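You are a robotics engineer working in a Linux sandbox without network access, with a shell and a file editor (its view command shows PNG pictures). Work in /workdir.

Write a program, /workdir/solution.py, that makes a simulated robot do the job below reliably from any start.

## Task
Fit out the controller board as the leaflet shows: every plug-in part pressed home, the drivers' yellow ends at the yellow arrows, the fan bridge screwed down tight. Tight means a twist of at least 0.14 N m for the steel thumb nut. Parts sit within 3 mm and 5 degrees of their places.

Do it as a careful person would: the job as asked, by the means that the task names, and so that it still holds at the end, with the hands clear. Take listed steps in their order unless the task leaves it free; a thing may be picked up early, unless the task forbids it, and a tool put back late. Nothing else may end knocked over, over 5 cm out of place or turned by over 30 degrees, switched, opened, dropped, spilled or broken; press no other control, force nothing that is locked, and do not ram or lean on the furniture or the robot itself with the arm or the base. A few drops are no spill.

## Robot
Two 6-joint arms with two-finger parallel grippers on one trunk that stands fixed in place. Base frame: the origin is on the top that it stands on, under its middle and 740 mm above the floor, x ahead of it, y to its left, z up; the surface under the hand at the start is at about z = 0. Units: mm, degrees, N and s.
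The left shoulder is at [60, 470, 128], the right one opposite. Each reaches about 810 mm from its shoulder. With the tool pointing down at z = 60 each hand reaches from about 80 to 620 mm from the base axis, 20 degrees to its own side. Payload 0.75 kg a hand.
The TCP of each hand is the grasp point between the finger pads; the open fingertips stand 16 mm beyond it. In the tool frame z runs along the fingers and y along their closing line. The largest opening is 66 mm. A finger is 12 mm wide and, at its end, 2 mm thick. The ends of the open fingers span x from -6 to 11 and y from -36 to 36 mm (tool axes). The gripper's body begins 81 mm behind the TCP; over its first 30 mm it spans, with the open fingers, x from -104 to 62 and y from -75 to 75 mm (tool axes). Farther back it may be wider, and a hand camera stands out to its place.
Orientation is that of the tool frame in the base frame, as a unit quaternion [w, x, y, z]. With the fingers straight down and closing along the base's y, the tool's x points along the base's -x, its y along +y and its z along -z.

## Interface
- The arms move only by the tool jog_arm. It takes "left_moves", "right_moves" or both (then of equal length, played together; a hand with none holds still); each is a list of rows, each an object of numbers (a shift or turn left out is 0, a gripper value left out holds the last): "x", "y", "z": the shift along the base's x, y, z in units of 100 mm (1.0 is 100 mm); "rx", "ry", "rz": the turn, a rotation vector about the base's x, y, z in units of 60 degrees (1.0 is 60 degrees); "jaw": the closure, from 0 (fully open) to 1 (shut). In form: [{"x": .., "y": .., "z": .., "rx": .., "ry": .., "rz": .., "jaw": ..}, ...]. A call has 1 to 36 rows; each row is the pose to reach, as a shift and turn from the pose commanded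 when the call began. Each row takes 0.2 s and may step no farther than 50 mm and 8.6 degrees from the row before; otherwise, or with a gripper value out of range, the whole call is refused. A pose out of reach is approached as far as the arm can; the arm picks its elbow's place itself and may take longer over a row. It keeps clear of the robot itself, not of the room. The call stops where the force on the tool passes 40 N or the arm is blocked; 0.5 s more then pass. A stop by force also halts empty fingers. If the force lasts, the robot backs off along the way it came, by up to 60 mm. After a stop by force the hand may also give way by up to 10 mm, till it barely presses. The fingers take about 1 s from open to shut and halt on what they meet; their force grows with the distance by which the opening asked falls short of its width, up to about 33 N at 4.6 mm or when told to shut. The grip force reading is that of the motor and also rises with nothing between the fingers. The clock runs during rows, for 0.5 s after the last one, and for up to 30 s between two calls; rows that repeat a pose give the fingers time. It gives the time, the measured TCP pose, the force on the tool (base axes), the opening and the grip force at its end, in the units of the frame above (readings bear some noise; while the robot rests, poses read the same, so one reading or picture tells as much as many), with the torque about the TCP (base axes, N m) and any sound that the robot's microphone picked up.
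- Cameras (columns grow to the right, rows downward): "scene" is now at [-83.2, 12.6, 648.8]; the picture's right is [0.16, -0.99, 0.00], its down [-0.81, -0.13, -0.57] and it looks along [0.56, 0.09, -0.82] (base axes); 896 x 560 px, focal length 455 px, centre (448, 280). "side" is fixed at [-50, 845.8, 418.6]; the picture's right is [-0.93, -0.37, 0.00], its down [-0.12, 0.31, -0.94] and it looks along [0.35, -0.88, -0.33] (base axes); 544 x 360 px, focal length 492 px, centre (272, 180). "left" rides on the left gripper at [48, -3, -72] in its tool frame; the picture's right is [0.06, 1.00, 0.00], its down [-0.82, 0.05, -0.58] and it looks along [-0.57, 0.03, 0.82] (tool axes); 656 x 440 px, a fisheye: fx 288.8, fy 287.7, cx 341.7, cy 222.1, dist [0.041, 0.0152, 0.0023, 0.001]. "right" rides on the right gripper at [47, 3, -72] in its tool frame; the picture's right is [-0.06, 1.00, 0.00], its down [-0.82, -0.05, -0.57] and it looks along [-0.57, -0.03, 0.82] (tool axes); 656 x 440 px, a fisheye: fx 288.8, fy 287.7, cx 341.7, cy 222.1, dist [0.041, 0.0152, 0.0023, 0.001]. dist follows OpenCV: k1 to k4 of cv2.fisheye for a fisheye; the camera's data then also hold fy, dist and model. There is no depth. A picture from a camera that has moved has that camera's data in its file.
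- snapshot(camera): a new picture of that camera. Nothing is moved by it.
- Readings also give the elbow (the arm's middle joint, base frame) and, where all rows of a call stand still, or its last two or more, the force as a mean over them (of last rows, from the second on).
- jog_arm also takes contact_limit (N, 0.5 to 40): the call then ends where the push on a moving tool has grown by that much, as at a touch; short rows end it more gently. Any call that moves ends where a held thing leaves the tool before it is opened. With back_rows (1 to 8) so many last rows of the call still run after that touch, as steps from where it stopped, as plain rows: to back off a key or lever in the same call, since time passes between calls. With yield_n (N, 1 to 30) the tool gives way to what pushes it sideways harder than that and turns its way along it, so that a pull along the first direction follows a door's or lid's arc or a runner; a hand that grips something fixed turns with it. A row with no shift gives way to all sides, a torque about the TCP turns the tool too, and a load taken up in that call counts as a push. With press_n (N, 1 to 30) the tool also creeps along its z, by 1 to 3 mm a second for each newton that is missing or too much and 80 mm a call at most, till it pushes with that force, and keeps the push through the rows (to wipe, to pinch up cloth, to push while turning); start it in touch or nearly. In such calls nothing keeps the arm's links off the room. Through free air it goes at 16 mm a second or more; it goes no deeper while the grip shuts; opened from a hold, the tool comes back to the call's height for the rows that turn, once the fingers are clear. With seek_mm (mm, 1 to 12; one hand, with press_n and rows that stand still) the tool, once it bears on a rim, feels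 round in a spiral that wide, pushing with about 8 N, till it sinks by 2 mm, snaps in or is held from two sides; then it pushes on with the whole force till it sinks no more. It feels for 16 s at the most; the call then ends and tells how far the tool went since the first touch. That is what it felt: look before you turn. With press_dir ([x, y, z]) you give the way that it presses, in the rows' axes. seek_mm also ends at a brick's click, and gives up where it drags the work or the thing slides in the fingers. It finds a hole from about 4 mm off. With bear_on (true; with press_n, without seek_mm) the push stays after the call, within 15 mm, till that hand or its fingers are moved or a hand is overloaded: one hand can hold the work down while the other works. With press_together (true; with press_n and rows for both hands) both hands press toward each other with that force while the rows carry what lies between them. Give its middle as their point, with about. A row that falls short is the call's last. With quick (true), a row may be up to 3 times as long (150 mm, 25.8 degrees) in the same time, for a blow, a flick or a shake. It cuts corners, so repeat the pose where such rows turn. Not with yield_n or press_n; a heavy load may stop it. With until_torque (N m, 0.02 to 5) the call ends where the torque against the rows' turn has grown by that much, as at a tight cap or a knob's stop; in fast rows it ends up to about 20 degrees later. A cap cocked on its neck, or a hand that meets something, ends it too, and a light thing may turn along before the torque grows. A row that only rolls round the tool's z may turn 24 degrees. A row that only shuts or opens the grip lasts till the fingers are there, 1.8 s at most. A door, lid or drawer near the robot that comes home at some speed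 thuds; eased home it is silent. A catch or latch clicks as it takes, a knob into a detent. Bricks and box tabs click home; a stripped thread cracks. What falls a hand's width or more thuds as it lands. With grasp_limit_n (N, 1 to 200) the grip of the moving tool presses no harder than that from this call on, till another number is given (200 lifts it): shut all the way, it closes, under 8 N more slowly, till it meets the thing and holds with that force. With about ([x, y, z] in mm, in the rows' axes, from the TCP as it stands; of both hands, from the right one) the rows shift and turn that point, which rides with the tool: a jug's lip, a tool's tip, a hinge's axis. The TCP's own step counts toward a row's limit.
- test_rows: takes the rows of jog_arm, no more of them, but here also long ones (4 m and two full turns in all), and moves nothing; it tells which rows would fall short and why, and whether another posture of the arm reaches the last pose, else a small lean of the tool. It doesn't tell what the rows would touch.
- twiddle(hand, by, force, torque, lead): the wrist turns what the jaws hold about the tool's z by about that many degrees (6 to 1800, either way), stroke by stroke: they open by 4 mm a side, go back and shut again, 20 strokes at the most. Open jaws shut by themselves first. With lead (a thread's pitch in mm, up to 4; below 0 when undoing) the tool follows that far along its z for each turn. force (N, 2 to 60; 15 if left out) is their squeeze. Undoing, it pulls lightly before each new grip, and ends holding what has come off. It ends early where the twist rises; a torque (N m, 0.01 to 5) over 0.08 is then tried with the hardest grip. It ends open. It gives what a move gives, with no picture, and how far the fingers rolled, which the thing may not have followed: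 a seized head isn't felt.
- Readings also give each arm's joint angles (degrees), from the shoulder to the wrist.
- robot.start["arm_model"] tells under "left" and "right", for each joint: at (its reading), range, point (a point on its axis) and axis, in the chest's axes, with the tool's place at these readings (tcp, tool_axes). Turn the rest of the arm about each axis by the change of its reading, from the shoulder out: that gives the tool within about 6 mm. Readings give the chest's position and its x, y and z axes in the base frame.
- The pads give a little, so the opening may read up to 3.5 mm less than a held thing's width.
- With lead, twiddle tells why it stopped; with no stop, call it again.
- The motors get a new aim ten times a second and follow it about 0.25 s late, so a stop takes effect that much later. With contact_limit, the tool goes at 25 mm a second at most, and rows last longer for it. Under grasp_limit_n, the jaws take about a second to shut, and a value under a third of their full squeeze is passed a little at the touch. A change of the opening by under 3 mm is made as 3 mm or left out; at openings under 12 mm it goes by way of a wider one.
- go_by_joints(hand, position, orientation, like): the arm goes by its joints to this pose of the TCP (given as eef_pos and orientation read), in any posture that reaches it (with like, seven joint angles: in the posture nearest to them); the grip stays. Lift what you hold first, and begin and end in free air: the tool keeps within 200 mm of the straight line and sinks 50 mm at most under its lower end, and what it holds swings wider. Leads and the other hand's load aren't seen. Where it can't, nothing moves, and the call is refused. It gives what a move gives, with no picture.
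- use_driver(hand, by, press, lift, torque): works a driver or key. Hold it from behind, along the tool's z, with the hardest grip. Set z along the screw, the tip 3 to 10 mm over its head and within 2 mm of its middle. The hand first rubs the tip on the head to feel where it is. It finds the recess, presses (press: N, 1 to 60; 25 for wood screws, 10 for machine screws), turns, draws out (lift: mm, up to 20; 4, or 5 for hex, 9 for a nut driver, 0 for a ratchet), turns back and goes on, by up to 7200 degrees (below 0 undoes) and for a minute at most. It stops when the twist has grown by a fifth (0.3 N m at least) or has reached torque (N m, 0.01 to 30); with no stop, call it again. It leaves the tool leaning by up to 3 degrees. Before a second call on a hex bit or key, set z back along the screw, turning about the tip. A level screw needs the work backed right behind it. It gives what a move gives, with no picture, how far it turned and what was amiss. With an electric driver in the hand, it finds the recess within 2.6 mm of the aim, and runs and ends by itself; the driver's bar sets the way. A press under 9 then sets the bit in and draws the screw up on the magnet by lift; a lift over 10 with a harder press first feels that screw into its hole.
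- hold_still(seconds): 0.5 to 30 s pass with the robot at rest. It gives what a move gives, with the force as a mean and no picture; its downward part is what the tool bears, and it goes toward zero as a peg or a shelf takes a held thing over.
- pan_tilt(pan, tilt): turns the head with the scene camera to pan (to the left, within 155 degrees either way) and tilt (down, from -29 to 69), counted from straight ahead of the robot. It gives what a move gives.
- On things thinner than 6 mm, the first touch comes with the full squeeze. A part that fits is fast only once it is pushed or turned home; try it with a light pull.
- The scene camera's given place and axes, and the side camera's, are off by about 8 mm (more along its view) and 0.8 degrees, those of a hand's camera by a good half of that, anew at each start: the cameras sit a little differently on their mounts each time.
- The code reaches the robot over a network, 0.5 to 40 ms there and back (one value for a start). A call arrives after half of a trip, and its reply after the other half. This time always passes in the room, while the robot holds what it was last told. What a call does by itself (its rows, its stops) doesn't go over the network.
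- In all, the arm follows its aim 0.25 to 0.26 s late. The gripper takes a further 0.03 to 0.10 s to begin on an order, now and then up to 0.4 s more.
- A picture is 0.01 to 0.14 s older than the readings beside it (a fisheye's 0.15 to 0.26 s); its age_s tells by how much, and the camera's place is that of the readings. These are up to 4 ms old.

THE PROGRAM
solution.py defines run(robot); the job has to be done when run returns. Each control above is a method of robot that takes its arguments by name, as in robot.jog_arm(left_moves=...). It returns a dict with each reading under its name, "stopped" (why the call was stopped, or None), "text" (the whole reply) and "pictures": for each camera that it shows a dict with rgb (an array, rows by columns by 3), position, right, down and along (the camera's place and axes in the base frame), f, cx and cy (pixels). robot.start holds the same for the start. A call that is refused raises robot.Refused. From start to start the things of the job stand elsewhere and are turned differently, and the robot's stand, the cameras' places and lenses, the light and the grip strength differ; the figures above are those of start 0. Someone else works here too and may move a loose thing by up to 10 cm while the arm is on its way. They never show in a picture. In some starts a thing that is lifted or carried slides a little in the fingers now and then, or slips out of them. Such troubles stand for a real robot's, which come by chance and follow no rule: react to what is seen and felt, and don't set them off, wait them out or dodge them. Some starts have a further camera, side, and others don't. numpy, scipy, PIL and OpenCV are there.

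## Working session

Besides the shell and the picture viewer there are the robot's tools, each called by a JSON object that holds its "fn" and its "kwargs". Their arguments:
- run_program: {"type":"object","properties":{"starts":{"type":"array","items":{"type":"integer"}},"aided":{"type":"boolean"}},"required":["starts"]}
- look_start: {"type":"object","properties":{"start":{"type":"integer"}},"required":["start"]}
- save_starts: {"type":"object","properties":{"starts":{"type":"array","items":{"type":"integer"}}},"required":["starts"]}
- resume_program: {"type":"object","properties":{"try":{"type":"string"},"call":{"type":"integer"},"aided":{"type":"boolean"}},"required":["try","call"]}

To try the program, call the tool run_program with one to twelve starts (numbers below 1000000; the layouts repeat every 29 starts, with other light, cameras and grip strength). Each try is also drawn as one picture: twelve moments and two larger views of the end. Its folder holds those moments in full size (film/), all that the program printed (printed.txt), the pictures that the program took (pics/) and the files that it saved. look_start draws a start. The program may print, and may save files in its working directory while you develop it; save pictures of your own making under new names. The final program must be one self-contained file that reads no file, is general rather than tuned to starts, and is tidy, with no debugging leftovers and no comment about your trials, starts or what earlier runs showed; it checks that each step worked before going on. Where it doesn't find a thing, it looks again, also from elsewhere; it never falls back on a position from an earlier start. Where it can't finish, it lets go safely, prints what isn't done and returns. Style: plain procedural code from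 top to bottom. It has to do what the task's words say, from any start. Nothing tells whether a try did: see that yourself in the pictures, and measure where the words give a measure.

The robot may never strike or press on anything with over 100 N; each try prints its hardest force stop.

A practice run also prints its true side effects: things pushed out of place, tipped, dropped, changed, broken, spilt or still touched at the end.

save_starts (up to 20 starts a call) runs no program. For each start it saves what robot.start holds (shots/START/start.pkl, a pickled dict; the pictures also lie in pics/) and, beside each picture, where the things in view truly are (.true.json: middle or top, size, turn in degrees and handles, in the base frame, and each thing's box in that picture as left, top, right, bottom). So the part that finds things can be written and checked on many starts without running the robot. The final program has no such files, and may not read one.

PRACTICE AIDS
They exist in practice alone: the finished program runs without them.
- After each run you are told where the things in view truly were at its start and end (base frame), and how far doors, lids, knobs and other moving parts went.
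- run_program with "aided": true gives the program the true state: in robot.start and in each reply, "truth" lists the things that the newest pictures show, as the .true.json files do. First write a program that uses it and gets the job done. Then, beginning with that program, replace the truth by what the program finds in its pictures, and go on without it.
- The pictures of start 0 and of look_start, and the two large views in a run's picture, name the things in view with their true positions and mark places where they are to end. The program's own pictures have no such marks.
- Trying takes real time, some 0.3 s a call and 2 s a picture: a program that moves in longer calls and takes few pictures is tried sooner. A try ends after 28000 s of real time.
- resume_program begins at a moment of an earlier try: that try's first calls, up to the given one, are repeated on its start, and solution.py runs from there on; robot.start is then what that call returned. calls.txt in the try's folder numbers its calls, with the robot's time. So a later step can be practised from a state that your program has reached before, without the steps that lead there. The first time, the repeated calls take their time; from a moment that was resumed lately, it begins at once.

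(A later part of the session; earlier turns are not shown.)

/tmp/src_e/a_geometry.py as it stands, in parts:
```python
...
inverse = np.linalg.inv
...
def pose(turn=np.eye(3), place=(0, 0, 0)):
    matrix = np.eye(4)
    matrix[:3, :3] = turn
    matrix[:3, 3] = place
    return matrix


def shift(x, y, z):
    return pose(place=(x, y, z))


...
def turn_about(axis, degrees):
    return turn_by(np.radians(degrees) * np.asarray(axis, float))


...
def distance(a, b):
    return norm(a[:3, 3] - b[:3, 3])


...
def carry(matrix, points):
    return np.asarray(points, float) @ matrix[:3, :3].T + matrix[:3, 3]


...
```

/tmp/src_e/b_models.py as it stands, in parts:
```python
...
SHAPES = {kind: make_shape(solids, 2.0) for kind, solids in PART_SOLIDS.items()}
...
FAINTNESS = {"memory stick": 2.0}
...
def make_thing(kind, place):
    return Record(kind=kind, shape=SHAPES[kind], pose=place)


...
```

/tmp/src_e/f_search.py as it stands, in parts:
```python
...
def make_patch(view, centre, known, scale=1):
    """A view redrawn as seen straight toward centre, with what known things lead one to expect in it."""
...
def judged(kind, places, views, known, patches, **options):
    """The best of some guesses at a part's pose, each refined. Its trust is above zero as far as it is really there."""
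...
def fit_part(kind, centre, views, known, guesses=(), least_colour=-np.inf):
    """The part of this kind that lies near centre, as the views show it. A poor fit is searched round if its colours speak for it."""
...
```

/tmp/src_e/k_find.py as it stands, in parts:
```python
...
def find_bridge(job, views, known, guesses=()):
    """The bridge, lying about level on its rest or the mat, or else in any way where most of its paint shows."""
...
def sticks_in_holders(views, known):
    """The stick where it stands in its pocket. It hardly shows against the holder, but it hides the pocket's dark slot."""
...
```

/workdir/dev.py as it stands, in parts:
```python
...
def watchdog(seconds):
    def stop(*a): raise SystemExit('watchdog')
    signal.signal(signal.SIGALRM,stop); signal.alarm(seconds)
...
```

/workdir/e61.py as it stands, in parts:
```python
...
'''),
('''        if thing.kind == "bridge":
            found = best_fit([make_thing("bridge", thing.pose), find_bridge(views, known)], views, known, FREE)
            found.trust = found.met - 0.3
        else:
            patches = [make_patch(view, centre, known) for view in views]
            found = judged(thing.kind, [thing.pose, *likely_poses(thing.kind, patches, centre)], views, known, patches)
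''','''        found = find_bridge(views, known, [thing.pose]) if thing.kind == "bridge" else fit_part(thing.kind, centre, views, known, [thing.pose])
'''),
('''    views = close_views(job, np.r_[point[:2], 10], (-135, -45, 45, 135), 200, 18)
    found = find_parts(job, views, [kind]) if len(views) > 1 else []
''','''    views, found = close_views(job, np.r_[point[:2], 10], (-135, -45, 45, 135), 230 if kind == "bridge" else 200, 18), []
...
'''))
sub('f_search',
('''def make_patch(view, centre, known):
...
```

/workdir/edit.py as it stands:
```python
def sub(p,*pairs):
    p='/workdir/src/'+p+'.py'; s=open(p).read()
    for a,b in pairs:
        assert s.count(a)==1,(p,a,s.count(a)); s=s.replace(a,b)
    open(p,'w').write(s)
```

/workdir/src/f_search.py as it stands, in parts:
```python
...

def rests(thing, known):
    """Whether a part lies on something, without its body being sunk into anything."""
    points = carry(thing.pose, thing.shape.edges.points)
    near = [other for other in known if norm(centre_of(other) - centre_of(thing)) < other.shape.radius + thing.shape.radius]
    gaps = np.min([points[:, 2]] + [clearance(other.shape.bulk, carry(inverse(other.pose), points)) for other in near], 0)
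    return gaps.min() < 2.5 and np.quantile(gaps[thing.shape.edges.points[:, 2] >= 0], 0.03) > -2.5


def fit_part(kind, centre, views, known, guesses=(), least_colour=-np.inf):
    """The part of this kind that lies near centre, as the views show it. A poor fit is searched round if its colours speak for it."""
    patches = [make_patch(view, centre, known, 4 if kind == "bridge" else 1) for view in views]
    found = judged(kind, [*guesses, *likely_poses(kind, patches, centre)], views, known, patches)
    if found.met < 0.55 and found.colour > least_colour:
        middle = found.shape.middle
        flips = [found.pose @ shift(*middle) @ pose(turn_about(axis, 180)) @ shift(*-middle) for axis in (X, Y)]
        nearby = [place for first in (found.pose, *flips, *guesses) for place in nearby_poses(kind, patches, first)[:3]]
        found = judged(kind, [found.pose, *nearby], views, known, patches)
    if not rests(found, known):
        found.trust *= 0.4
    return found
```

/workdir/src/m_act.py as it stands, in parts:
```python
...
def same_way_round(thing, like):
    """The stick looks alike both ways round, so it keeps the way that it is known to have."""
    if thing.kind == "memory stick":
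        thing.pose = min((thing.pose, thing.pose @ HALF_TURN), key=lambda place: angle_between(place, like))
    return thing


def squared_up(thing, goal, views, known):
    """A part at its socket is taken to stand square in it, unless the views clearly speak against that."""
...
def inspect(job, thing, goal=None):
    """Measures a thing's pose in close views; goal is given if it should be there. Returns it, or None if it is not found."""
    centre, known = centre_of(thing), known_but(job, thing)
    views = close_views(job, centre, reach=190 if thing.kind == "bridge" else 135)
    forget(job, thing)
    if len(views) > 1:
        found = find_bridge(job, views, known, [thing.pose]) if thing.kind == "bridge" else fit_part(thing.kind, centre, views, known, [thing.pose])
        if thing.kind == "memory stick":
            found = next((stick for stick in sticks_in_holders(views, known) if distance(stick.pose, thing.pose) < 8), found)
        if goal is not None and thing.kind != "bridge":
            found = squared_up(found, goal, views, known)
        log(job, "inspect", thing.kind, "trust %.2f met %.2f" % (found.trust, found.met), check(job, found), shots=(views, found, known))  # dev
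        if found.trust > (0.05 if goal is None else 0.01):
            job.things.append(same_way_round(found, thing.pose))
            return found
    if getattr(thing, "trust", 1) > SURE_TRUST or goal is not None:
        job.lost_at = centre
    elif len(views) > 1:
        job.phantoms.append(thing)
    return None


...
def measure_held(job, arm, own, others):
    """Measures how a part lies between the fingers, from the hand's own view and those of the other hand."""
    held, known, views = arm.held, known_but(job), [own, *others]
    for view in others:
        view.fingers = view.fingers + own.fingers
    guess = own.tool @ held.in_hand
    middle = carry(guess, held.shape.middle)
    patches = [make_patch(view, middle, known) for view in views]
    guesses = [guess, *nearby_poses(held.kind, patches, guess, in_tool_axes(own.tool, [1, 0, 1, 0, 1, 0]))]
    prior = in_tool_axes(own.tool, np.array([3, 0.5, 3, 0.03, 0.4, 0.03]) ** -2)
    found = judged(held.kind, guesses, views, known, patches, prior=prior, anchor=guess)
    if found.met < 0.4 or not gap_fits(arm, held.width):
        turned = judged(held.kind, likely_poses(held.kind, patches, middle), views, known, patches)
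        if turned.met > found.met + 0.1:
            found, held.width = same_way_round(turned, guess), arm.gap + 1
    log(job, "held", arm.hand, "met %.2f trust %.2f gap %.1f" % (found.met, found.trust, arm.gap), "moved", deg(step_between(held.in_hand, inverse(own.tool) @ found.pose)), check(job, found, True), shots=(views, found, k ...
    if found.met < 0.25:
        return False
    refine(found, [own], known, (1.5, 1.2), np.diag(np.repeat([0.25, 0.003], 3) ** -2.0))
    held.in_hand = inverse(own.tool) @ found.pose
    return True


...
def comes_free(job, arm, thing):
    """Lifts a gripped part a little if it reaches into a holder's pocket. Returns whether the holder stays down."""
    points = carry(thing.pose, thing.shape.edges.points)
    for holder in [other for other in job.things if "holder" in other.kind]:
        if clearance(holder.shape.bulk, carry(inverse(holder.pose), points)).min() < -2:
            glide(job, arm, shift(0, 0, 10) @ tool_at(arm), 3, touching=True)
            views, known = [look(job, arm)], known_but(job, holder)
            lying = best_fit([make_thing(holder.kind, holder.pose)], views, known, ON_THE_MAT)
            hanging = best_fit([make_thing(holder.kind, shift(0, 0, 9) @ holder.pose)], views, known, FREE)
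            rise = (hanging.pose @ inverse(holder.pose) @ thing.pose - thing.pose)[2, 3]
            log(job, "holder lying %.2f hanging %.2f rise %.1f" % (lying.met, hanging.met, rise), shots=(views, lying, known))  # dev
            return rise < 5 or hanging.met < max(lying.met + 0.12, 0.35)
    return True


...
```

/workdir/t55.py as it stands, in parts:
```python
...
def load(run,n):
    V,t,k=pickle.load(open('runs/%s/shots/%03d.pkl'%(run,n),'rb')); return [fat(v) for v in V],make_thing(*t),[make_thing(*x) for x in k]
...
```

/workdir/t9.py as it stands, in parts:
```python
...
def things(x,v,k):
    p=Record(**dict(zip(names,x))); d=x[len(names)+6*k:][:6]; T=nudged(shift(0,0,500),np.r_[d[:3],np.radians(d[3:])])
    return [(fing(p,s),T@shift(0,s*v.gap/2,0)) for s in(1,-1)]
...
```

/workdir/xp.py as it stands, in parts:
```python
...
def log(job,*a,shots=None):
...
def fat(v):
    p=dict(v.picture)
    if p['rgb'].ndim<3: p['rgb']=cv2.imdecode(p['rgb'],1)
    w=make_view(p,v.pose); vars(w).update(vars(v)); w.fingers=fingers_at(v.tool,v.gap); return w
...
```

```bash
cd /workdir; cat > t81.py <<'E'
from xp import *
import glob,re
for run in ('038_start39','038_start40','038_start41'):
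    L=open(f'runs/{run}/log.txt').read().split('\n')
    i=[k for k,l in enumerate(L) if '=== task' in l and 'stick' in l][0]
    for l in L[i:i+12]:
        m=re.search(r'#(\d+)',l)
        if m:
            V,(k,p),K=pickle.load(open(f'runs/{run}/shots/{int(m[1]):03d}.pkl','rb'))
            print(run,l[:40],k,'my yaw %.0f'%np.degrees(np.arctan2(p[1,0],p[0,0])),'tool x',V[0].tool[:3,0].round(2),(inverse(V[0].tool)@p)[:3,0].round(1))
E
timeout 100 python3 t81.py | cut -c1-400; sed -n 921,955p runs/038_start39/calls.txt | cut -c1-200; grep -n "def check" -A22 xp.py
```

```text
038_start39 1248/921/117 inspect memory stick trust  memory stick my yaw 0 tool x [-0.84  0.54 -0.02] [-0.8  0.5 -0. ]
038_start39 1257/926/118 reach left 11 met 0.35 [ 0. memory stick my yaw -179 tool x [ 0.01 -1.    0.  ] [0. 1. 0.]
038_start39 1262/931/119 reach left 0 met 0.58 [ 0.6 memory stick my yaw -179 tool x [ 0.02 -1.    0.  ] [-0.  1. -0.]
038_start39 1271/938/119 holder lying 0.59 hanging 0 plug holder my yaw -0 tool x [ 0.02 -1.   -0.02] [ 0. -1.  0.]
038_start39 1292/954/121 held left met 1.25 trust 0. memory stick my yaw 78 tool x [-0.97  0.26 -0.  ] [ 0.  1. -0.]
038_start40 1214/892/142 inspect memory stick trust  memory stick my yaw -7 tool x [-0.9   0.43 -0.02] [-0.9  0.3  0. ]
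038_start40 1223/897/144 reach left 11 met 0.58 [ 0. memory stick my yaw -8 tool x [0.12 0.99 0.01] [-0.  1. -0.]
038_start40 1230/903/144 reach left 0 met 0.71 [ 0.6 memory stick my yaw -6 tool x [0.13 0.99 0.01] [0. 1. 0.]
038_start40 1240/911/144 holder lying 0.72 hanging 0 plug holder my yaw -6 tool x [0.11 0.99 0.02] [-0.  1.  0.]
038_start40 1261/928/146 held left met 1.32 trust 0. memory stick my yaw 76 tool x [-0.97  0.26 -0.01] [ 0.  1. -0.]
038_start41 1404/994/139 inspect memory stick trust  memory stick my yaw 0 tool x [-0.85  0.52 -0.02] [-0.8  0.5  0. ]
038_start41 1412/999/141 reach left 11 met 0.64 [ 0. memory stick my yaw -0 tool x [-0.  1. -0.] [-0.  1. -0.]
038_start41 1418/1004/141 reach left 0 met 0.71 [ 0. memory stick my yaw 0 tool x [0.01 1.   0.01] [0. 1. 0.]
038_start41 1427/1011/141 holder lying 0.68 hanging  plug holder my yaw 0 tool x [-0.  1. -0.] [-0.  1.  0.]
038_start41 1448/1027/144 held left met 0.99 trust 0 memory stick my yaw 78 tool x [-0.97  0.26 -0.  ] [ 0.  1. -0.]
921 1247.9 s snapshot
922 1252.8 s go_by_joints
923 1253.5 s jog_arm
924 1256.1 s go_by_joints
925 1256.9 s jog_arm
926 1256.9 s snapshot
927 1258.3 s jog_arm
928 1259.9 s jog_arm
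929 1261.2 s jog_arm
930 1262.5 s jog_arm
931 1262.5 s snapshot
932 1264.6 s jog_arm
933 1265.9 s jog_arm
934 1267.2 s jog_arm
935 1268.5 s jog_arm
936 1269.4 s jog_arm
937 1271.3 s jog_arm
938 1271.3 s snapshot
939 1273.5 s jog_arm
940 1276.2 s go_by_joints
941 1276.9 s jog_arm
942 1279.2 s go_by_joints
943 1280.0 s jog_arm
944 1280.0 s snapshot
945 1282.4 s go_by_joints
946 1286.3 s go_by_joints
947 1287.1 s go_by_joints
948 1287.9 s jog_arm
949 1287.9 s snapshot
950 1289.0 s go_by_joints
951 1291.3 s go_by_joints
952 1292.0 s jog_arm
953 1292.0 s snapshot
954 1292.4 s snapshot
955 1294.3 s go_by_joints
35:def check(job,t,fresh=False):
36-    if not job.robot.truth: return centre_of(t).round().tolist()
37-    if fresh: job.robot.snapshot(camera='left')
38-    off=np.r_[job.grid%50-25,0]; c=centre_of(t)-off
39-    T=[o for n,l in job.robot.truth.items() if KIND.get(n)==t.kind for o in l]
40-    if not T: return 'no truth'
41-    o=min(T,key=lambda o:norm(c-o['centre']))
42-    return 'true %s yaw %s tilt %s, off %s tilt %.0f'%(o['centre'],o.get('yaw'),o.get('tilt'),(c-o['centre']).round(1),np.degrees(np.arccos(np.clip(t.pose[2,2],-1,1)))) if fresh or norm(c-o['centre'])>1.6 else 'ok'
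43:def checkpoint(job,name,**more):
44-    os.makedirs('ck',exist_ok=True); r=job.robot; job.robot=None; g=vars(job).pop('guesses',None)
45-    pickle.dump((job,more),open('ck/%d.pkl'%r.n,'wb')); job.robot=r; open('log.txt','a').write('CHECKPOINT %d %s\n'%(r.n,name))
46-def restore(robot,run,n):
47-    job,more=pickle.load(open(f'/workdir/runs/{run}/ck/{n}.pkl','rb')); job.robot=Tap(robot,n); return job,Record(**more)
48-def show(name,ims,cols=3,scale=1.0): mont(ims,cols,'/workdir/v/'+name+'.png',scale)
49-def slim(v):
50-    p=dict(v.picture); p['rgb']=cv2.imencode('.jpg',p['rgb'],[cv2.IMWRITE_JPEG_QUALITY,97,cv2.IMWRITE_JPEG_SAMPLING_FACTOR,cv2.IMWRITE_JPEG_SAMPLING_FACTOR_444])[1]
51-    return Record(**{**{k:x for k,x in vars(v).items() if k not in('image','smooth','sharp','valid','fingers','opening')},'picture':p})
52-def fat(v):
53-    p=dict(v.picture)
54-    if p['rgb'].ndim<3: p['rgb']=cv2.imdecode(p['rgb'],1)
55-    w=make_view(p,v.pose); vars(w).update(vars(v)); w.fingers=fingers_at(v.tool,v.gap); return w
56-def load_job(st):
57-    D=pickle.load(open(f'/workdir/data/survey_{st}.pkl','rb')); off=np.r_[(D['grid'])%50-25,0]
58-    V=[fat(v) for v in D['left']+D['right']]
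59-    F=[make_thing(k,p) for k,p in pickle.load(open(f'/workdir/data/fix_{st}.pkl','rb'))]
60-    job=Record(board=F[0],things=F[1:],arms=D['arms'],grid=D['grid']); job.surroundings=surroundings(job,job.board.pose)
61-    T=[(KIND[o['name']],np.array(o['centre'])+off,o) for o in D['truth'] if o['name'] in KIND]
62-    return job,V,T,D
63-KIND['fan bridge']='bridge'
64-for _k in ('log','check','deg','sounds','checkpoint','txt'): setattr(dev,_k,globals()[_k])
65-def probe(job,arm,view):
```

```bash
cd /workdir; grep -n "def loft" -A12 src/a_geometry.py; grep -n "def make_shape" -A32 src/a_geometry.py; cat edit.py; cat > t82.py <<'E'
from xp import *
import glob,re,sys
watchdog(550)
def turned_round(kind, place, angles):
    body = SHAPES[kind].solids[0]
    middle = np.r_[body.lower, body.upper].mean(0)
    return [place @ shift(*middle) @ pose(turn_about(X, angle)) @ shift(*-middle) for angle in angles]
for f in sorted(glob.glob('runs/038_*/log.txt'))[int(sys.argv[1])::2]:
    for l in open(f):
        m=re.search(r'#(\d+)',l)
        if m and (' inspect ' in l or ' held ' in l):
            V,(k,p),K=pickle.load(open(f'{f[:-8]}/shots/{int(m[1]):03d}.pkl','rb'))
            if k not in('relay','red fuse','blue fuse','memory stick'): continue
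            V=[fat(v) for v in V]; K=[make_thing(*x) for x in K]
            if ' held ' in l:
                for v in V[1:]: v.fingers=v.fingers+V[0].fingers
            P=[make_patch(v,carry(p,SHAPES[k].middle),K) for v in V]
            R=[judged(k,[q],V,K,P) for q in [p,*turned_round(k,p,(180,90,270) if k=='relay' else (180,))]]
            print(f[14:16],m[1],l.split()[1],k,'up %.1f'%p[2,2],'margin %.0f'%(R[0].score-max(r.score for r in R[1:])),[(int(r.score),round(float(r.met),2)) for r in R],flush=True)
E
(timeout 560 python3 t82.py 0 > /tmp/a0.txt 2>&1 &  timeout 560 python3 t82.py 1 > /tmp/a1.txt 2>&1; wait); cat /tmp/a0.txt /tmp/a1.txt | wc -l; cat /tmp/a0.txt /tmp/a1.txt | awk '{for(i=1;i<=NF;i++) if($i=="margin") print $(i+1), $0}' | sort -n | head -40 | cut -c1-170
```

```text
77:def loft(lower, upper, paint, role="solid"):
78-    """A convex solid between two polygons. A "mark" is only seen, a "hull" is only touched."""
79-    return Record(lower=np.array(lower, float), upper=np.array(upper, float), paint=paint, role=role)
80-
81-
82-def box(xs, ys, zs, paint, role="solid"):
83-    corners = [(xs[0], ys[0]), (xs[1], ys[0]), (xs[1], ys[1]), (xs[0], ys[1])]
84-    return prism(corners, zs, paint, role)
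85-
86-
87-def block(x, y, length, width, zs, paint, role="solid"):
88-    return box((x - length / 2, x + length / 2), (y - width / 2, y + width / 2), zs, paint, role)
89-
160:def make_shape(solids, spacing):
161-    """Gathers solids into a shape, with samples of its edges about spacing apart."""
162-    seen = [s for s in solids if s.role != "hull"]
163-    firm = [s for s in solids if s.role != "mark"]
164-    shape = Record(solids=seen, firm=firm, seen=planes_of(seen), bulk=planes_of(firm),
165-                   paints=np.array([PAINT_NAMES.index(s.paint) for s in seen]),
166-                   corners=np.concatenate([np.r_[s.lower, s.upper] for s in firm]))
167-    shape.middle = (shape.corners.min(0) + shape.corners.max(0)) / 2
168-    shape.radius = norm(shape.corners - shape.middle, axis=1).max() + 0.5
169-    rows = []
170-    for index, solid in enumerate(seen):
171-        for a, b, face_a, face_b, rounded in solid_faces(solid)[1]:
172-            length = norm(b - a)
173-            if length > 0.4:
174-                count = max(1, round(length / spacing))
175-                for k in range(count):
176-                    rows.append([*(a + (b - a) * (k + 0.5) / count), *unit(b - a), length / count,
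177-                                 index, face_a, face_b, rounded])
178-    rows = np.array(rows)
179-    rows = rows[clearance(shape.seen, rows[:, :3]) > -0.02]
180-    shape.edges = Record(points=rows[:, :3], tangents=rows[:, 3:6], lengths=rows[:, 6], solids=rows[:, 7].astype(int),
181-                         faces=rows[:, 8:10].astype(int), rounded=rows[:, 10] > 0)
182-    shape.boldness = np.where(shape.paints == PAINT_NAMES.index("gold"), 0.2, 1.0)[shape.edges.solids]
183-    return shape
184-
185-
186-def cast(bounds, eye, rays):
187-    """Where unit rays from the eye first meet the solids: range, solid and face (inf, -1, 0 for a miss)."""
188-    offsets = (bounds.middles - eye).astype(np.float32)
189-    rays = rays.astype(np.float32)
190-    along = rays @ offsets.T
191-    ray, solid = np.nonzero(np.sum(offsets ** 2, 1) - along * np.abs(along) < bounds.radii ** 2)
192-    ranges, solids, faces = np.full(len(rays), np.inf), np.full(len(rays), -1), np.zeros(len(rays), int)
def sub(p,*pairs):
    p='/workdir/src/'+p+'.py'; s=open(p).read()
    for a,b in pairs:
        assert s.count(a)==1,(p,a,s.count(a)); s=s.replace(a,b)
    open(p,'w').write(s)
202
-275 31 52 inspect relay up -0.0 margin -275 [(2060, 0.68), (2335, 0.81), (1579, 0.3), (1556, 0.3)]
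-231 31 58 held relay up 0.8 margin -231 [(962, 0.53), (1194, 0.57), (695, 0.27), (630, 0.22)]
-186 31 55 held relay up 1.0 margin -186 [(1510, 0.65), (1696, 0.67), (1027, 0.33), (1004, 0.32)]
-161 31 59 inspect relay up 1.0 margin -161 [(718, 0.75), (879, 0.68), (169, 0.35), (155, 0.36)]
56 30 83 held relay up 0.8 margin 56 [(1150, 0.51), (1094, 0.42), (859, 0.38), (885, 0.38)]
65 35 72 held relay up 0.7 margin 65 [(1151, 0.57), (1086, 0.47), (769, 0.3), (773, 0.32)]
66 41 73 held relay up 0.8 margin 66 [(963, 0.6), (897, 0.48), (535, 0.31), (633, 0.38)]
67 38 65 held relay up 0.7 margin 67 [(1048, 0.61), (981, 0.51), (593, 0.3), (613, 0.3)]
69 38 67 inspect memory stick up 1.0 margin 69 [(524, 0.43), (455, 0.42)]
72 33 78 held relay up 0.8 margin 72 [(959, 0.58), (886, 0.46), (503, 0.26), (626, 0.35)]
90 32 63 held relay up 0.7 margin 90 [(1344, 0.64), (1254, 0.54), (942, 0.35), (886, 0.31)]
116 42 68 held relay up 0.7 margin 116 [(1440, 0.66), (1324, 0.53), (972, 0.3), (990, 0.34)]
117 36 73 held relay up 0.7 margin 117 [(1378, 0.64), (1261, 0.49), (872, 0.26), (896, 0.27)]
118 33 75 held relay up 0.4 margin 118 [(1363, 0.52), (1245, 0.43), (1095, 0.33), (1064, 0.33)]
119 30 85 inspect memory stick up 1.0 margin 119 [(488, 0.38), (369, 0.32)]
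120 37 73 inspect memory stick up 1.0 margin 120 [(469, 0.35), (349, 0.29)]
123 37 68 held relay up 0.4 margin 123 [(1460, 0.52), (1337, 0.45), (1038, 0.24), (956, 0.2)]
129 41 75 inspect memory stick up 1.0 margin 129 [(552, 0.44), (423, 0.36)]
130 33 80 inspect memory stick up 1.0 margin 130 [(447, 0.37), (317, 0.27)]
133 35 69 held relay up 0.4 margin 133 [(1039, 0.47), (906, 0.41), (732, 0.32), (733, 0.31)]
134 38 62 held relay up 0.1 margin 134 [(1506, 0.6), (1373, 0.52), (1158, 0.33), (1231, 0.38)]
134 39 71 inspect memory stick up 1.0 margin 134 [(520, 0.44), (386, 0.35)]
136 37 71 held relay up 0.7 margin 136 [(1387, 0.65), (1250, 0.5), (944, 0.33), (830, 0.23)]
138 40 65 held relay up 0.7 margin 138 [(1154, 0.54), (1016, 0.41), (980, 0.42), (897, 0.35)]
140 36 75 inspect memory stick up 1.0 margin 140 [(525, 0.41), (385, 0.32)]
141 33 84 held memory stick up 0.8 margin 141 [(961, 0.96), (819, 0.84)]
142 32 65 inspect memory stick up 1.0 margin 142 [(549, 0.43), (407, 0.35)]
149 32 60 held relay up 0.3 margin 149 [(821, 0.62), (672, 0.55), (550, 0.51), (610, 0.51)]
150 31 60 inspect memory stick up 1.0 margin 150 [(518, 0.43), (368, 0.31)]
166 42 70 inspect memory stick up 1.0 margin 166 [(555, 0.46), (389, 0.34)]
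168 35 74 inspect memory stick up 1.0 margin 168 [(504, 0.38), (336, 0.27)]
168 39 69 held relay up 0.7 margin 168 [(1454, 0.67), (1286, 0.52), (1024, 0.36), (967, 0.32)]
169 40 67 inspect memory stick up 1.0 margin 169 [(576, 0.46), (407, 0.34)]
171 41 58 inspect blue fuse up 1.0 margin 171 [(566, 0.61), (395, 0.5)]
174 33 60 inspect blue fuse up 1.0 margin 174 [(516, 0.59), (342, 0.48)]
177 42 43 held blue fuse up 0.2 margin 177 [(866, 0.7), (690, 0.63)]
182 40 44 inspect blue fuse up 1.0 margin 182 [(577, 0.62), (395, 0.51)]
187 42 65 held relay up 0.4 margin 187 [(1223, 0.56), (1036, 0.44), (812, 0.32), (779, 0.27)]
193 31 40 inspect blue fuse up 1.0 margin 193 [(582, 0.61), (389, 0.49)]
194 36 70 held relay up 0.7 margin 194 [(1496, 0.62), (1302, 0.46), (1044, 0.31), (1096, 0.33)]
```

```bash
cd /workdir; python3 - <<'E'
from edit import sub
sub('f_search',
('''def rests(thing, known):''','''def end_for_end(thing):
    """The pose that leaves a part's body where it is but has its pins at the other end."""
    body = thing.shape.solids[0]
    middle = np.r_[body.lower, body.upper].mean(0)
    return thing.pose @ shift(*middle) @ pose(turn_about(X, 180)) @ shift(*-middle)


def right_way_up(thing, views, known, patches):
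    """Only thin pins tell the ends of a relay or fuse apart, so a fit is weighed against the other way up."""
    if thing.kind not in ("relay", "red fuse", "blue fuse"):
        return thing
    other = judged(thing.kind, [end_for_end(thing)], views, known, patches)
    return other if other.score > thing.score + 30 else thing


def rests(thing, known):'''),
('''    if not rests(found, known):
        found.trust *= 0.4''','''    found = right_way_up(found, views, known, patches)
    if not rests(found, known):
        found.trust *= 0.4'''))
sub('m_act',
('''        found = find_bridge(job, views, known, [thing.pose]) if thing.kind == "bridge" else fit_part(thing.kind, centre, views, known, [thing.pose])
        if thing.kind == "memory stick":
            found = next((stick for stick in sticks_in_holders(views, known) if distance(stick.pose, thing.pose) < 8), found)
        if goal is not None and thing.kind != "bridge":
            found = squared_up(found, goal, views, known)
''','''        if thing.kind == "bridge":
            found = find_bridge(job, views, known, [thing.pose])
        else:
            found = same_way_round(fit_part(thing.kind, centre, views, known, [thing.pose]), thing.pose)
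        if thing.kind == "memory stick":
            found = next((stick for stick in sticks_in_holders(views, known) if distance(stick.pose, thing.pose) < 8), found)
        upside_down = found.pose[2, 2] < -0.9 and found.met > 0.55 * FAINTNESS.get(thing.kind, 1)
        if goal is not None and thing.kind != "bridge" and not upside_down:
            found = squared_up(found, goal, views, known)
'''),
('''job.things.append(same_way_round(found, thing.pose))''','''job.things.append(found)'''),
('''            found, held.width = same_way_round(turned, guess), arm.gap + 1
''','''            found, held.width = same_way_round(turned, guess), arm.gap + 1
    found = right_way_up(found, views, known, patches)
'''),
('''hanging.met < max(lying.met + 0.12, 0.35)''','''hanging.met < max(lying.met + 0.15, 0.44)'''))
E
cat > t83.py <<'E'
from xp import *
import glob,re,sys
watchdog(200)
for f in sorted(glob.glob('runs/038_*/log.txt')):
    for l in open(f):
        if 'holder lying' in l: print(f[14:16],l.strip()[-50:])
V,(k,p),K=pickle.load(open('runs/038_start31/shots/052.pkl','rb')); V=[fat(v) for v in V]; K=[make_thing(*x) for x in K]
t=fit_part(k,carry(p,SHAPES[k].middle),V,K,[p]); print(t.met,t.trust,t.pose[:3,2]@p[:3,2])
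V,(k,p),K=pickle.load(open('runs/038_start31/shots/059.pkl','rb')); V=[fat(v) for v in V]; K=[make_thing(*x) for x in K]
t=fit_part(k,carry(p,SHAPES[k].middle),V,K,[p]); print(t.met,t.trust,t.pose[:3,2]@p[:3,2])
E
timeout 220 python3 t83.py; cat src/l_plan.py
```

```text
30 9/136 holder lying 0.75 hanging 0.15 rise 10.3 #88
31 8/84/34 holder lying 0.68 hanging 0.25 rise 6.0 #4
31 161/41 holder lying 0.68 hanging 0.28 rise 4.2 #10
31 235/47 holder lying 0.67 hanging 0.26 rise 5.4 #16
31 30/105 holder lying 0.32 hanging 0.22 rise 7.5 #63
32 8/87/31 holder lying 0.73 hanging 0.25 rise 6.8 #4
32 188/39 holder lying 0.74 hanging 0.26 rise 5.9 #11
32 44/107 holder lying 0.38 hanging 0.24 rise 8.2 #68
33 1/157 holder lying 0.55 hanging 0.22 rise 10.6 #83
35 4/162 holder lying 0.70 hanging 0.14 rise 11.5 #77
36 30/158 holder lying 0.69 hanging 0.09 rise 9.1 #78
37 6/83/35 holder lying 0.68 hanging 0.21 rise 6.7 #4
37 158/41 holder lying 0.74 hanging 0.29 rise 6.1 #10
37 21/122 holder lying 0.70 hanging 0.13 rise 8.7 #76
38 7/84/32 holder lying 0.66 hanging 0.13 rise 8.3 #4
38 2/111 holder lying 0.68 hanging 0.14 rise 10.8 #70
39 5/85/32 holder lying 0.71 hanging 0.30 rise 5.0 #4
39 38/119 holder lying 0.59 hanging 0.27 rise 5.4 #74
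40 2/85/70 holder lying 0.76 hanging 0.28 rise 5.1 #4
40 191/78 holder lying 0.64 hanging 0.21 rise 9.7 #11
40 11/144 holder lying 0.72 hanging 0.13 rise 9.4 #70
40 93/163 holder lying 0.59 hanging 0.28 rise 4.2 #84
41 3/87/32 holder lying 0.20 hanging 0.34 rise 7.1 #4
41 1/141 holder lying 0.68 hanging 0.13 rise 11.0 #78
42 9/87/32 holder lying 0.75 hanging 0.27 rise 6.9 #4
42 51/118 holder lying 0.75 hanging 0.15 rise 6.5 #73
0.8139694005618497 0.5639694005618497 -0.9999530734780574
0.5950216550314866 0.08625541375787166 -0.9995370406481753


# ---------------------------------------------------------------- planning how a part gets to its place

HALF_TURN = pose(turn_about(Z, 180))
STANDOFF = 50


def opening_for(widths, spare):
    return np.maximum(widths + spare, 12.5)


def slants(tools):
    return np.degrees(np.arccos(np.clip(-tools[..., 2, 2], -1, 1)))


def reach_room(arm, tools):
    """The least room of the arm at these poses, a little back from them and a little over them."""
    return arm_room(arm, np.array([tools, tools @ shift(0, 0, -STANDOFF), shift(0, 0, 30) @ tools])).min(0)


def finger_room(maps, tools, gaps):
    """The margin that the fingers keep from things at these poses and on their way in."""
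    points = finger_points(gaps)
    return np.minimum(side_room(maps, carry_each(tools, points)), side_room(maps, carry_each(tools @ shift(0, 0, -9), points[:, ::3])))


def body_headroom(maps, tools):
    """How far the hand's body stays over things at these poses, and over a wide margin round them on its way there."""
    return np.minimum(headroom(maps[2], carry_each(tools, BODY_SKIN)),
                      headroom(maps[-1], carry_each(tools @ shift(0, 0, -STANDOFF), BODY_SKIN)) - 4)


def usable_grips(arm, maps, places, grips, steepest):
    """The grips that a hand can take or leave among the things, with how far it may open there and what each is worth."""
    tools = places @ grips.tools
    grips = Record(**{**vars(grips), "at": tools, "room": reach_room(arm, tools)})
    grips = select(grips, (slants(tools) < steepest) & (grips.room > 2))
    grips = select(grips, in_batches(functools.partial(body_headroom, maps), 200, grips.at) > 4)
    rooms = [in_batches(functools.partial(finger_room, maps), 100, grips.at, opening_for(grips.widths, spare) if spare else grips.widths)
             for spare in (0, 3.4, 6, 9)]
    rooms = np.minimum.accumulate(rooms)[1:]
    margins = np.minimum(rooms, np.array([[1.4], [2.7], [4.2]])) + np.array([[0], [0.01], [0.02]])
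    grips.margins = margins.max(0)
    grips.openings = opening_for(grips.widths, np.array([3.4, 6, 9])[margins.argmax(0)])
    grips.worths = grips.holds + 0.3 * np.sqrt(np.abs(grips.margins) / 3) * np.where(grips.margins > 0, 1, -2) \
        - 0.003 * slants(grips.at) - 0.3 * np.maximum(0, 1 - grips.room / 12)
    for tool in arm.failures:
        grips.worths -= 0.25 * (norm(grips.at[:, :3, 3] - tool[:3, 3], axis=1) < 7) * (np.sum(grips.at[:, :3, :3] * tool[:3, :3], (1, 2)) > 2.8)
    return select(grips, np.argsort(-grips.worths)[:np.sum(grips.margins > -1)])


def fitting_grips(job, maps, kind, goals):
    """The grips with which the left hand can bring a part home, each with the pose that the part then has."""
    grips = turning_grips() if kind == "nut" else grips_of(kind)
    grips = select(grips, (slants(grips.tools) < 31) & (grips.holds > 0.55))
    goals = goals[::4] if kind == "nut" else goals
    grips = Record(**{name: np.concatenate([column] * len(goals)) for name, column in vars(grips).items()},
                   goals=np.repeat(goals, len(grips.tools), 0))
    grips = usable_grips(job.arms["left"], maps, grips.goals, grips, 32)
    tips = carry_each(grips.tools, TIP[None])[:, 0]
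    across = np.abs(grips.tools[:, 1 if kind in ("driver", "bridge") else 0, 1]) < 0.5
    grips.worths += - 0.012 * slants(grips.tools) - 0.1 * np.maximum(0, 3 - tips[:, 2])
    if kind == "nut":
        grips.worths += 0.003 * np.minimum(grips.room, 60)
    else:
        grips.worths -= 0.2 * across + 0.03 * norm(tips[:, :2] - (kind == "driver") * np.array([2, 0]), axis=1)
    return select(grips, np.argsort(-grips.worths)[:np.sum(grips.margins > 0)])


def direct_plan(job, maps, thing, finals):
    """The best grip with which the left hand takes a part as it lies and brings it home, or None."""
    finals = Record(**vars(finals), index=np.arange(len(finals.worths)))
    picks = usable_grips(job.arms["left"], maps, thing.pose, finals, 55)
    if len(picks.worths):
        totals = picks.worths + finals.worths[picks.index]
        best = totals.argmax()
        return Record(worth=totals[best], arm=job.arms["left"], pick=select(picks, best), aside=False)


@functools.cache
def meeting_poses():
    turns = Rotation.random(2500, np.random.default_rng(5)).as_matrix()
    places = [(x, y, z) for x, y in ((210, -10), (280, -10)) for z in (115, 150, 190)]
    return np.array([pose(turn, place) for place in places for turn in turns])


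def meeting_places(job, maps, giver, taker):
    """The best poses of a part at which the right hand, with one grip, can pass it to the left one, with another."""
    places, costs = meeting_poses(), meeting_poses()[:, 2, 3] * 0.003
    for arm, grip in ((job.arms["right"], giver), (job.arms["left"], taker)):
        tools = places @ grip
        keep = (tools[:, 2, 2] < 0.3) & (tools[:, 1, 2] * np.sign(arm.shoulder[1]) < 0.3)
        places, costs, tools = places[keep], costs[keep], tools[keep]
        room = reach_room(arm, tools)
        costs = costs + 0.03 * np.maximum(0, 30 - room) + 0.3 * (tools @ arm.mount)[:, 2, 2]
        places, costs = places[room > 8], costs[room > 8]
    clear = np.min([in_batches(lambda tools: hand_headroom(maps, tools, 30), 300, places @ grip @ shift(0, 0, back))
                    for grip in (giver, taker) for back in (0, -STANDOFF)], 0)
    return places[np.argsort(costs + 9 * (clear < 15))[:min(4, np.sum(clear >= 15))]]


def takers_for(giver, width, finals):
    """The final grips that leave room for the fingers of another grip, each worth less the nearer it comes to them."""
    finals = select(finals, finals.tools[:, :3, 2] @ giver[:3, 2] < 0.3)
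    if len(finals.worths):
        apart = np.minimum(*(hands_apart(giver, width, finals.tools, gaps) for gaps in (finals.widths, opening_for(finals.widths, 6))))
        finals.worths = finals.worths - 0.2 * np.maximum(0, 3.5 - apart)
        finals = select(finals, apart > 0.8)
    if len(finals.worths):
        apart = bodies_apart(giver, finals.tools)
        finals.worths = finals.worths - 0.015 * np.maximum(0, 32 - apart)
        finals = select(finals, np.argsort(-finals.worths + 9 * (apart < 16))[:np.sum(apart >= 16)])
    return finals


def distinct(grips, count):
    return select(grips, np.sort(np.unique(grips.tools.round(1), axis=0, return_index=True)[1])[:count])


def handover_plan(job, maps, thing, finals):
    """The best grip for the right hand to take a part with, so that the left one can take it over; or None."""
    picks = usable_grips(job.arms["right"], maps, thing.pose, grips_of(thing.kind), 50)
    finals, pairs = distinct(finals, 160), []
    for index in range(min(len(picks.worths), 500)):
        pick, leading = select(picks, index), max((pair[0] for pair in pairs), default=-9)
        takers = takers_for(pick.tools, pick.widths, select(finals, pick.worths + finals.worths > leading - 0.03))
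        if len(takers.worths):
            pairs.append((pick.worths + takers.worths[0], pick, takers.tools[0]))
    for worth, pick, taker in sorted(pairs, key=lambda pair: -pair[0])[:12]:
        if len(meeting_places(job, maps, pick.tools, taker)):
            return Record(worth=worth - 0.35, arm=job.arms["right"], pick=pick, aside=False)


def moving_plan(job, maps, thing):
    """The best grip of either hand for carrying a part to a free spot, or None."""
    plans = []
    for arm, (grips, spare) in itertools.product(job.arms.values(), ((grips_of(thing.kind), 0), (rough_grips(thing.kind), 5.9))):
        picks = usable_grips(arm, maps, thing.pose, grips, 55)
        picks = select(picks, picks.openings > picks.widths + spare)
        if len(picks.worths):
            plans.append(Record(worth=picks.worths[0], arm=arm, pick=select(picks, 0), aside=True))
    return max(plans, key=lambda plan: plan.worth, default=None)


def resting_places(job, arm, maps):
    """Poses in which the part in a hand can be laid on a free spot that both hands reach, the best first."""
    held, spots = arm.held, np.array([(x, y, 0) for x in range(100, 380, 12) for y in range(-80, 130, 12)], float)
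    taken = (maps[0] > 0.5).astype(np.uint8)
    room = cv2.distanceTransform(1 - taken, cv2.DIST_L2, 5)[tuple((spots[:, :2] - MAP_CORNER).astype(int).T)]
    far = np.max([norm(spots - one.shoulder * [1, 1, 0], axis=1) for one in job.arms.values()], 0)
    costs = 0.04 * np.maximum(0, 42 - room) + 0.012 * np.maximum(0, far - 510) + 0.02 * np.maximum(0, 175 - norm(spots, axis=1))
    order = np.argsort(costs + 9 * (room < held.shape.radius + 4))[:12]
    flats = FLAT_TURNS[4:5] if held.kind == "bridge" else FLAT_TURNS
    turns = np.array([turn_about(Z, yaw) @ flat for flat in flats for yaw in range(0, 360, 30)])
    lifts = -lowest_points(held.kind, turns, np.zeros((len(turns), 3)))
    places = np.array([pose(turn, spot + lift * Z - turn @ held.shape.middle) for spot in spots[order] for turn, lift in zip(turns, lifts)])
    tools = places @ inverse(held.in_hand)
    sunk = np.maximum(0, 0.5 - carry_each(tools, finger_points(held.width + 8, 50))[..., 2].min(1))
    costs = np.repeat(costs[order], len(turns)) + 0.004 * slants(tools) + 0.3 * sunk + 0.02 * np.maximum(0, 20 - reach_room(arm, tools)) \
        + 0.1 * np.tile(lifts, len(order)) / held.shape.radius + (0.3 if "fuse" in held.kind else -0.6) * (places[:, 2, 2] > 0.9)
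    places[:, 2, 3] += sunk
    tools[:, 2, 3] += sunk
    fit = (reach_room(arm, tools) > 2) & (sunk < 5) & (body_headroom(maps, tools) > 6)
    fit &= headroom(maps[2], carry_each(tools, finger_points(held.width + 10)[::3])) > -0.5
    return places[fit][np.argsort(costs[fit])[:5]]
```

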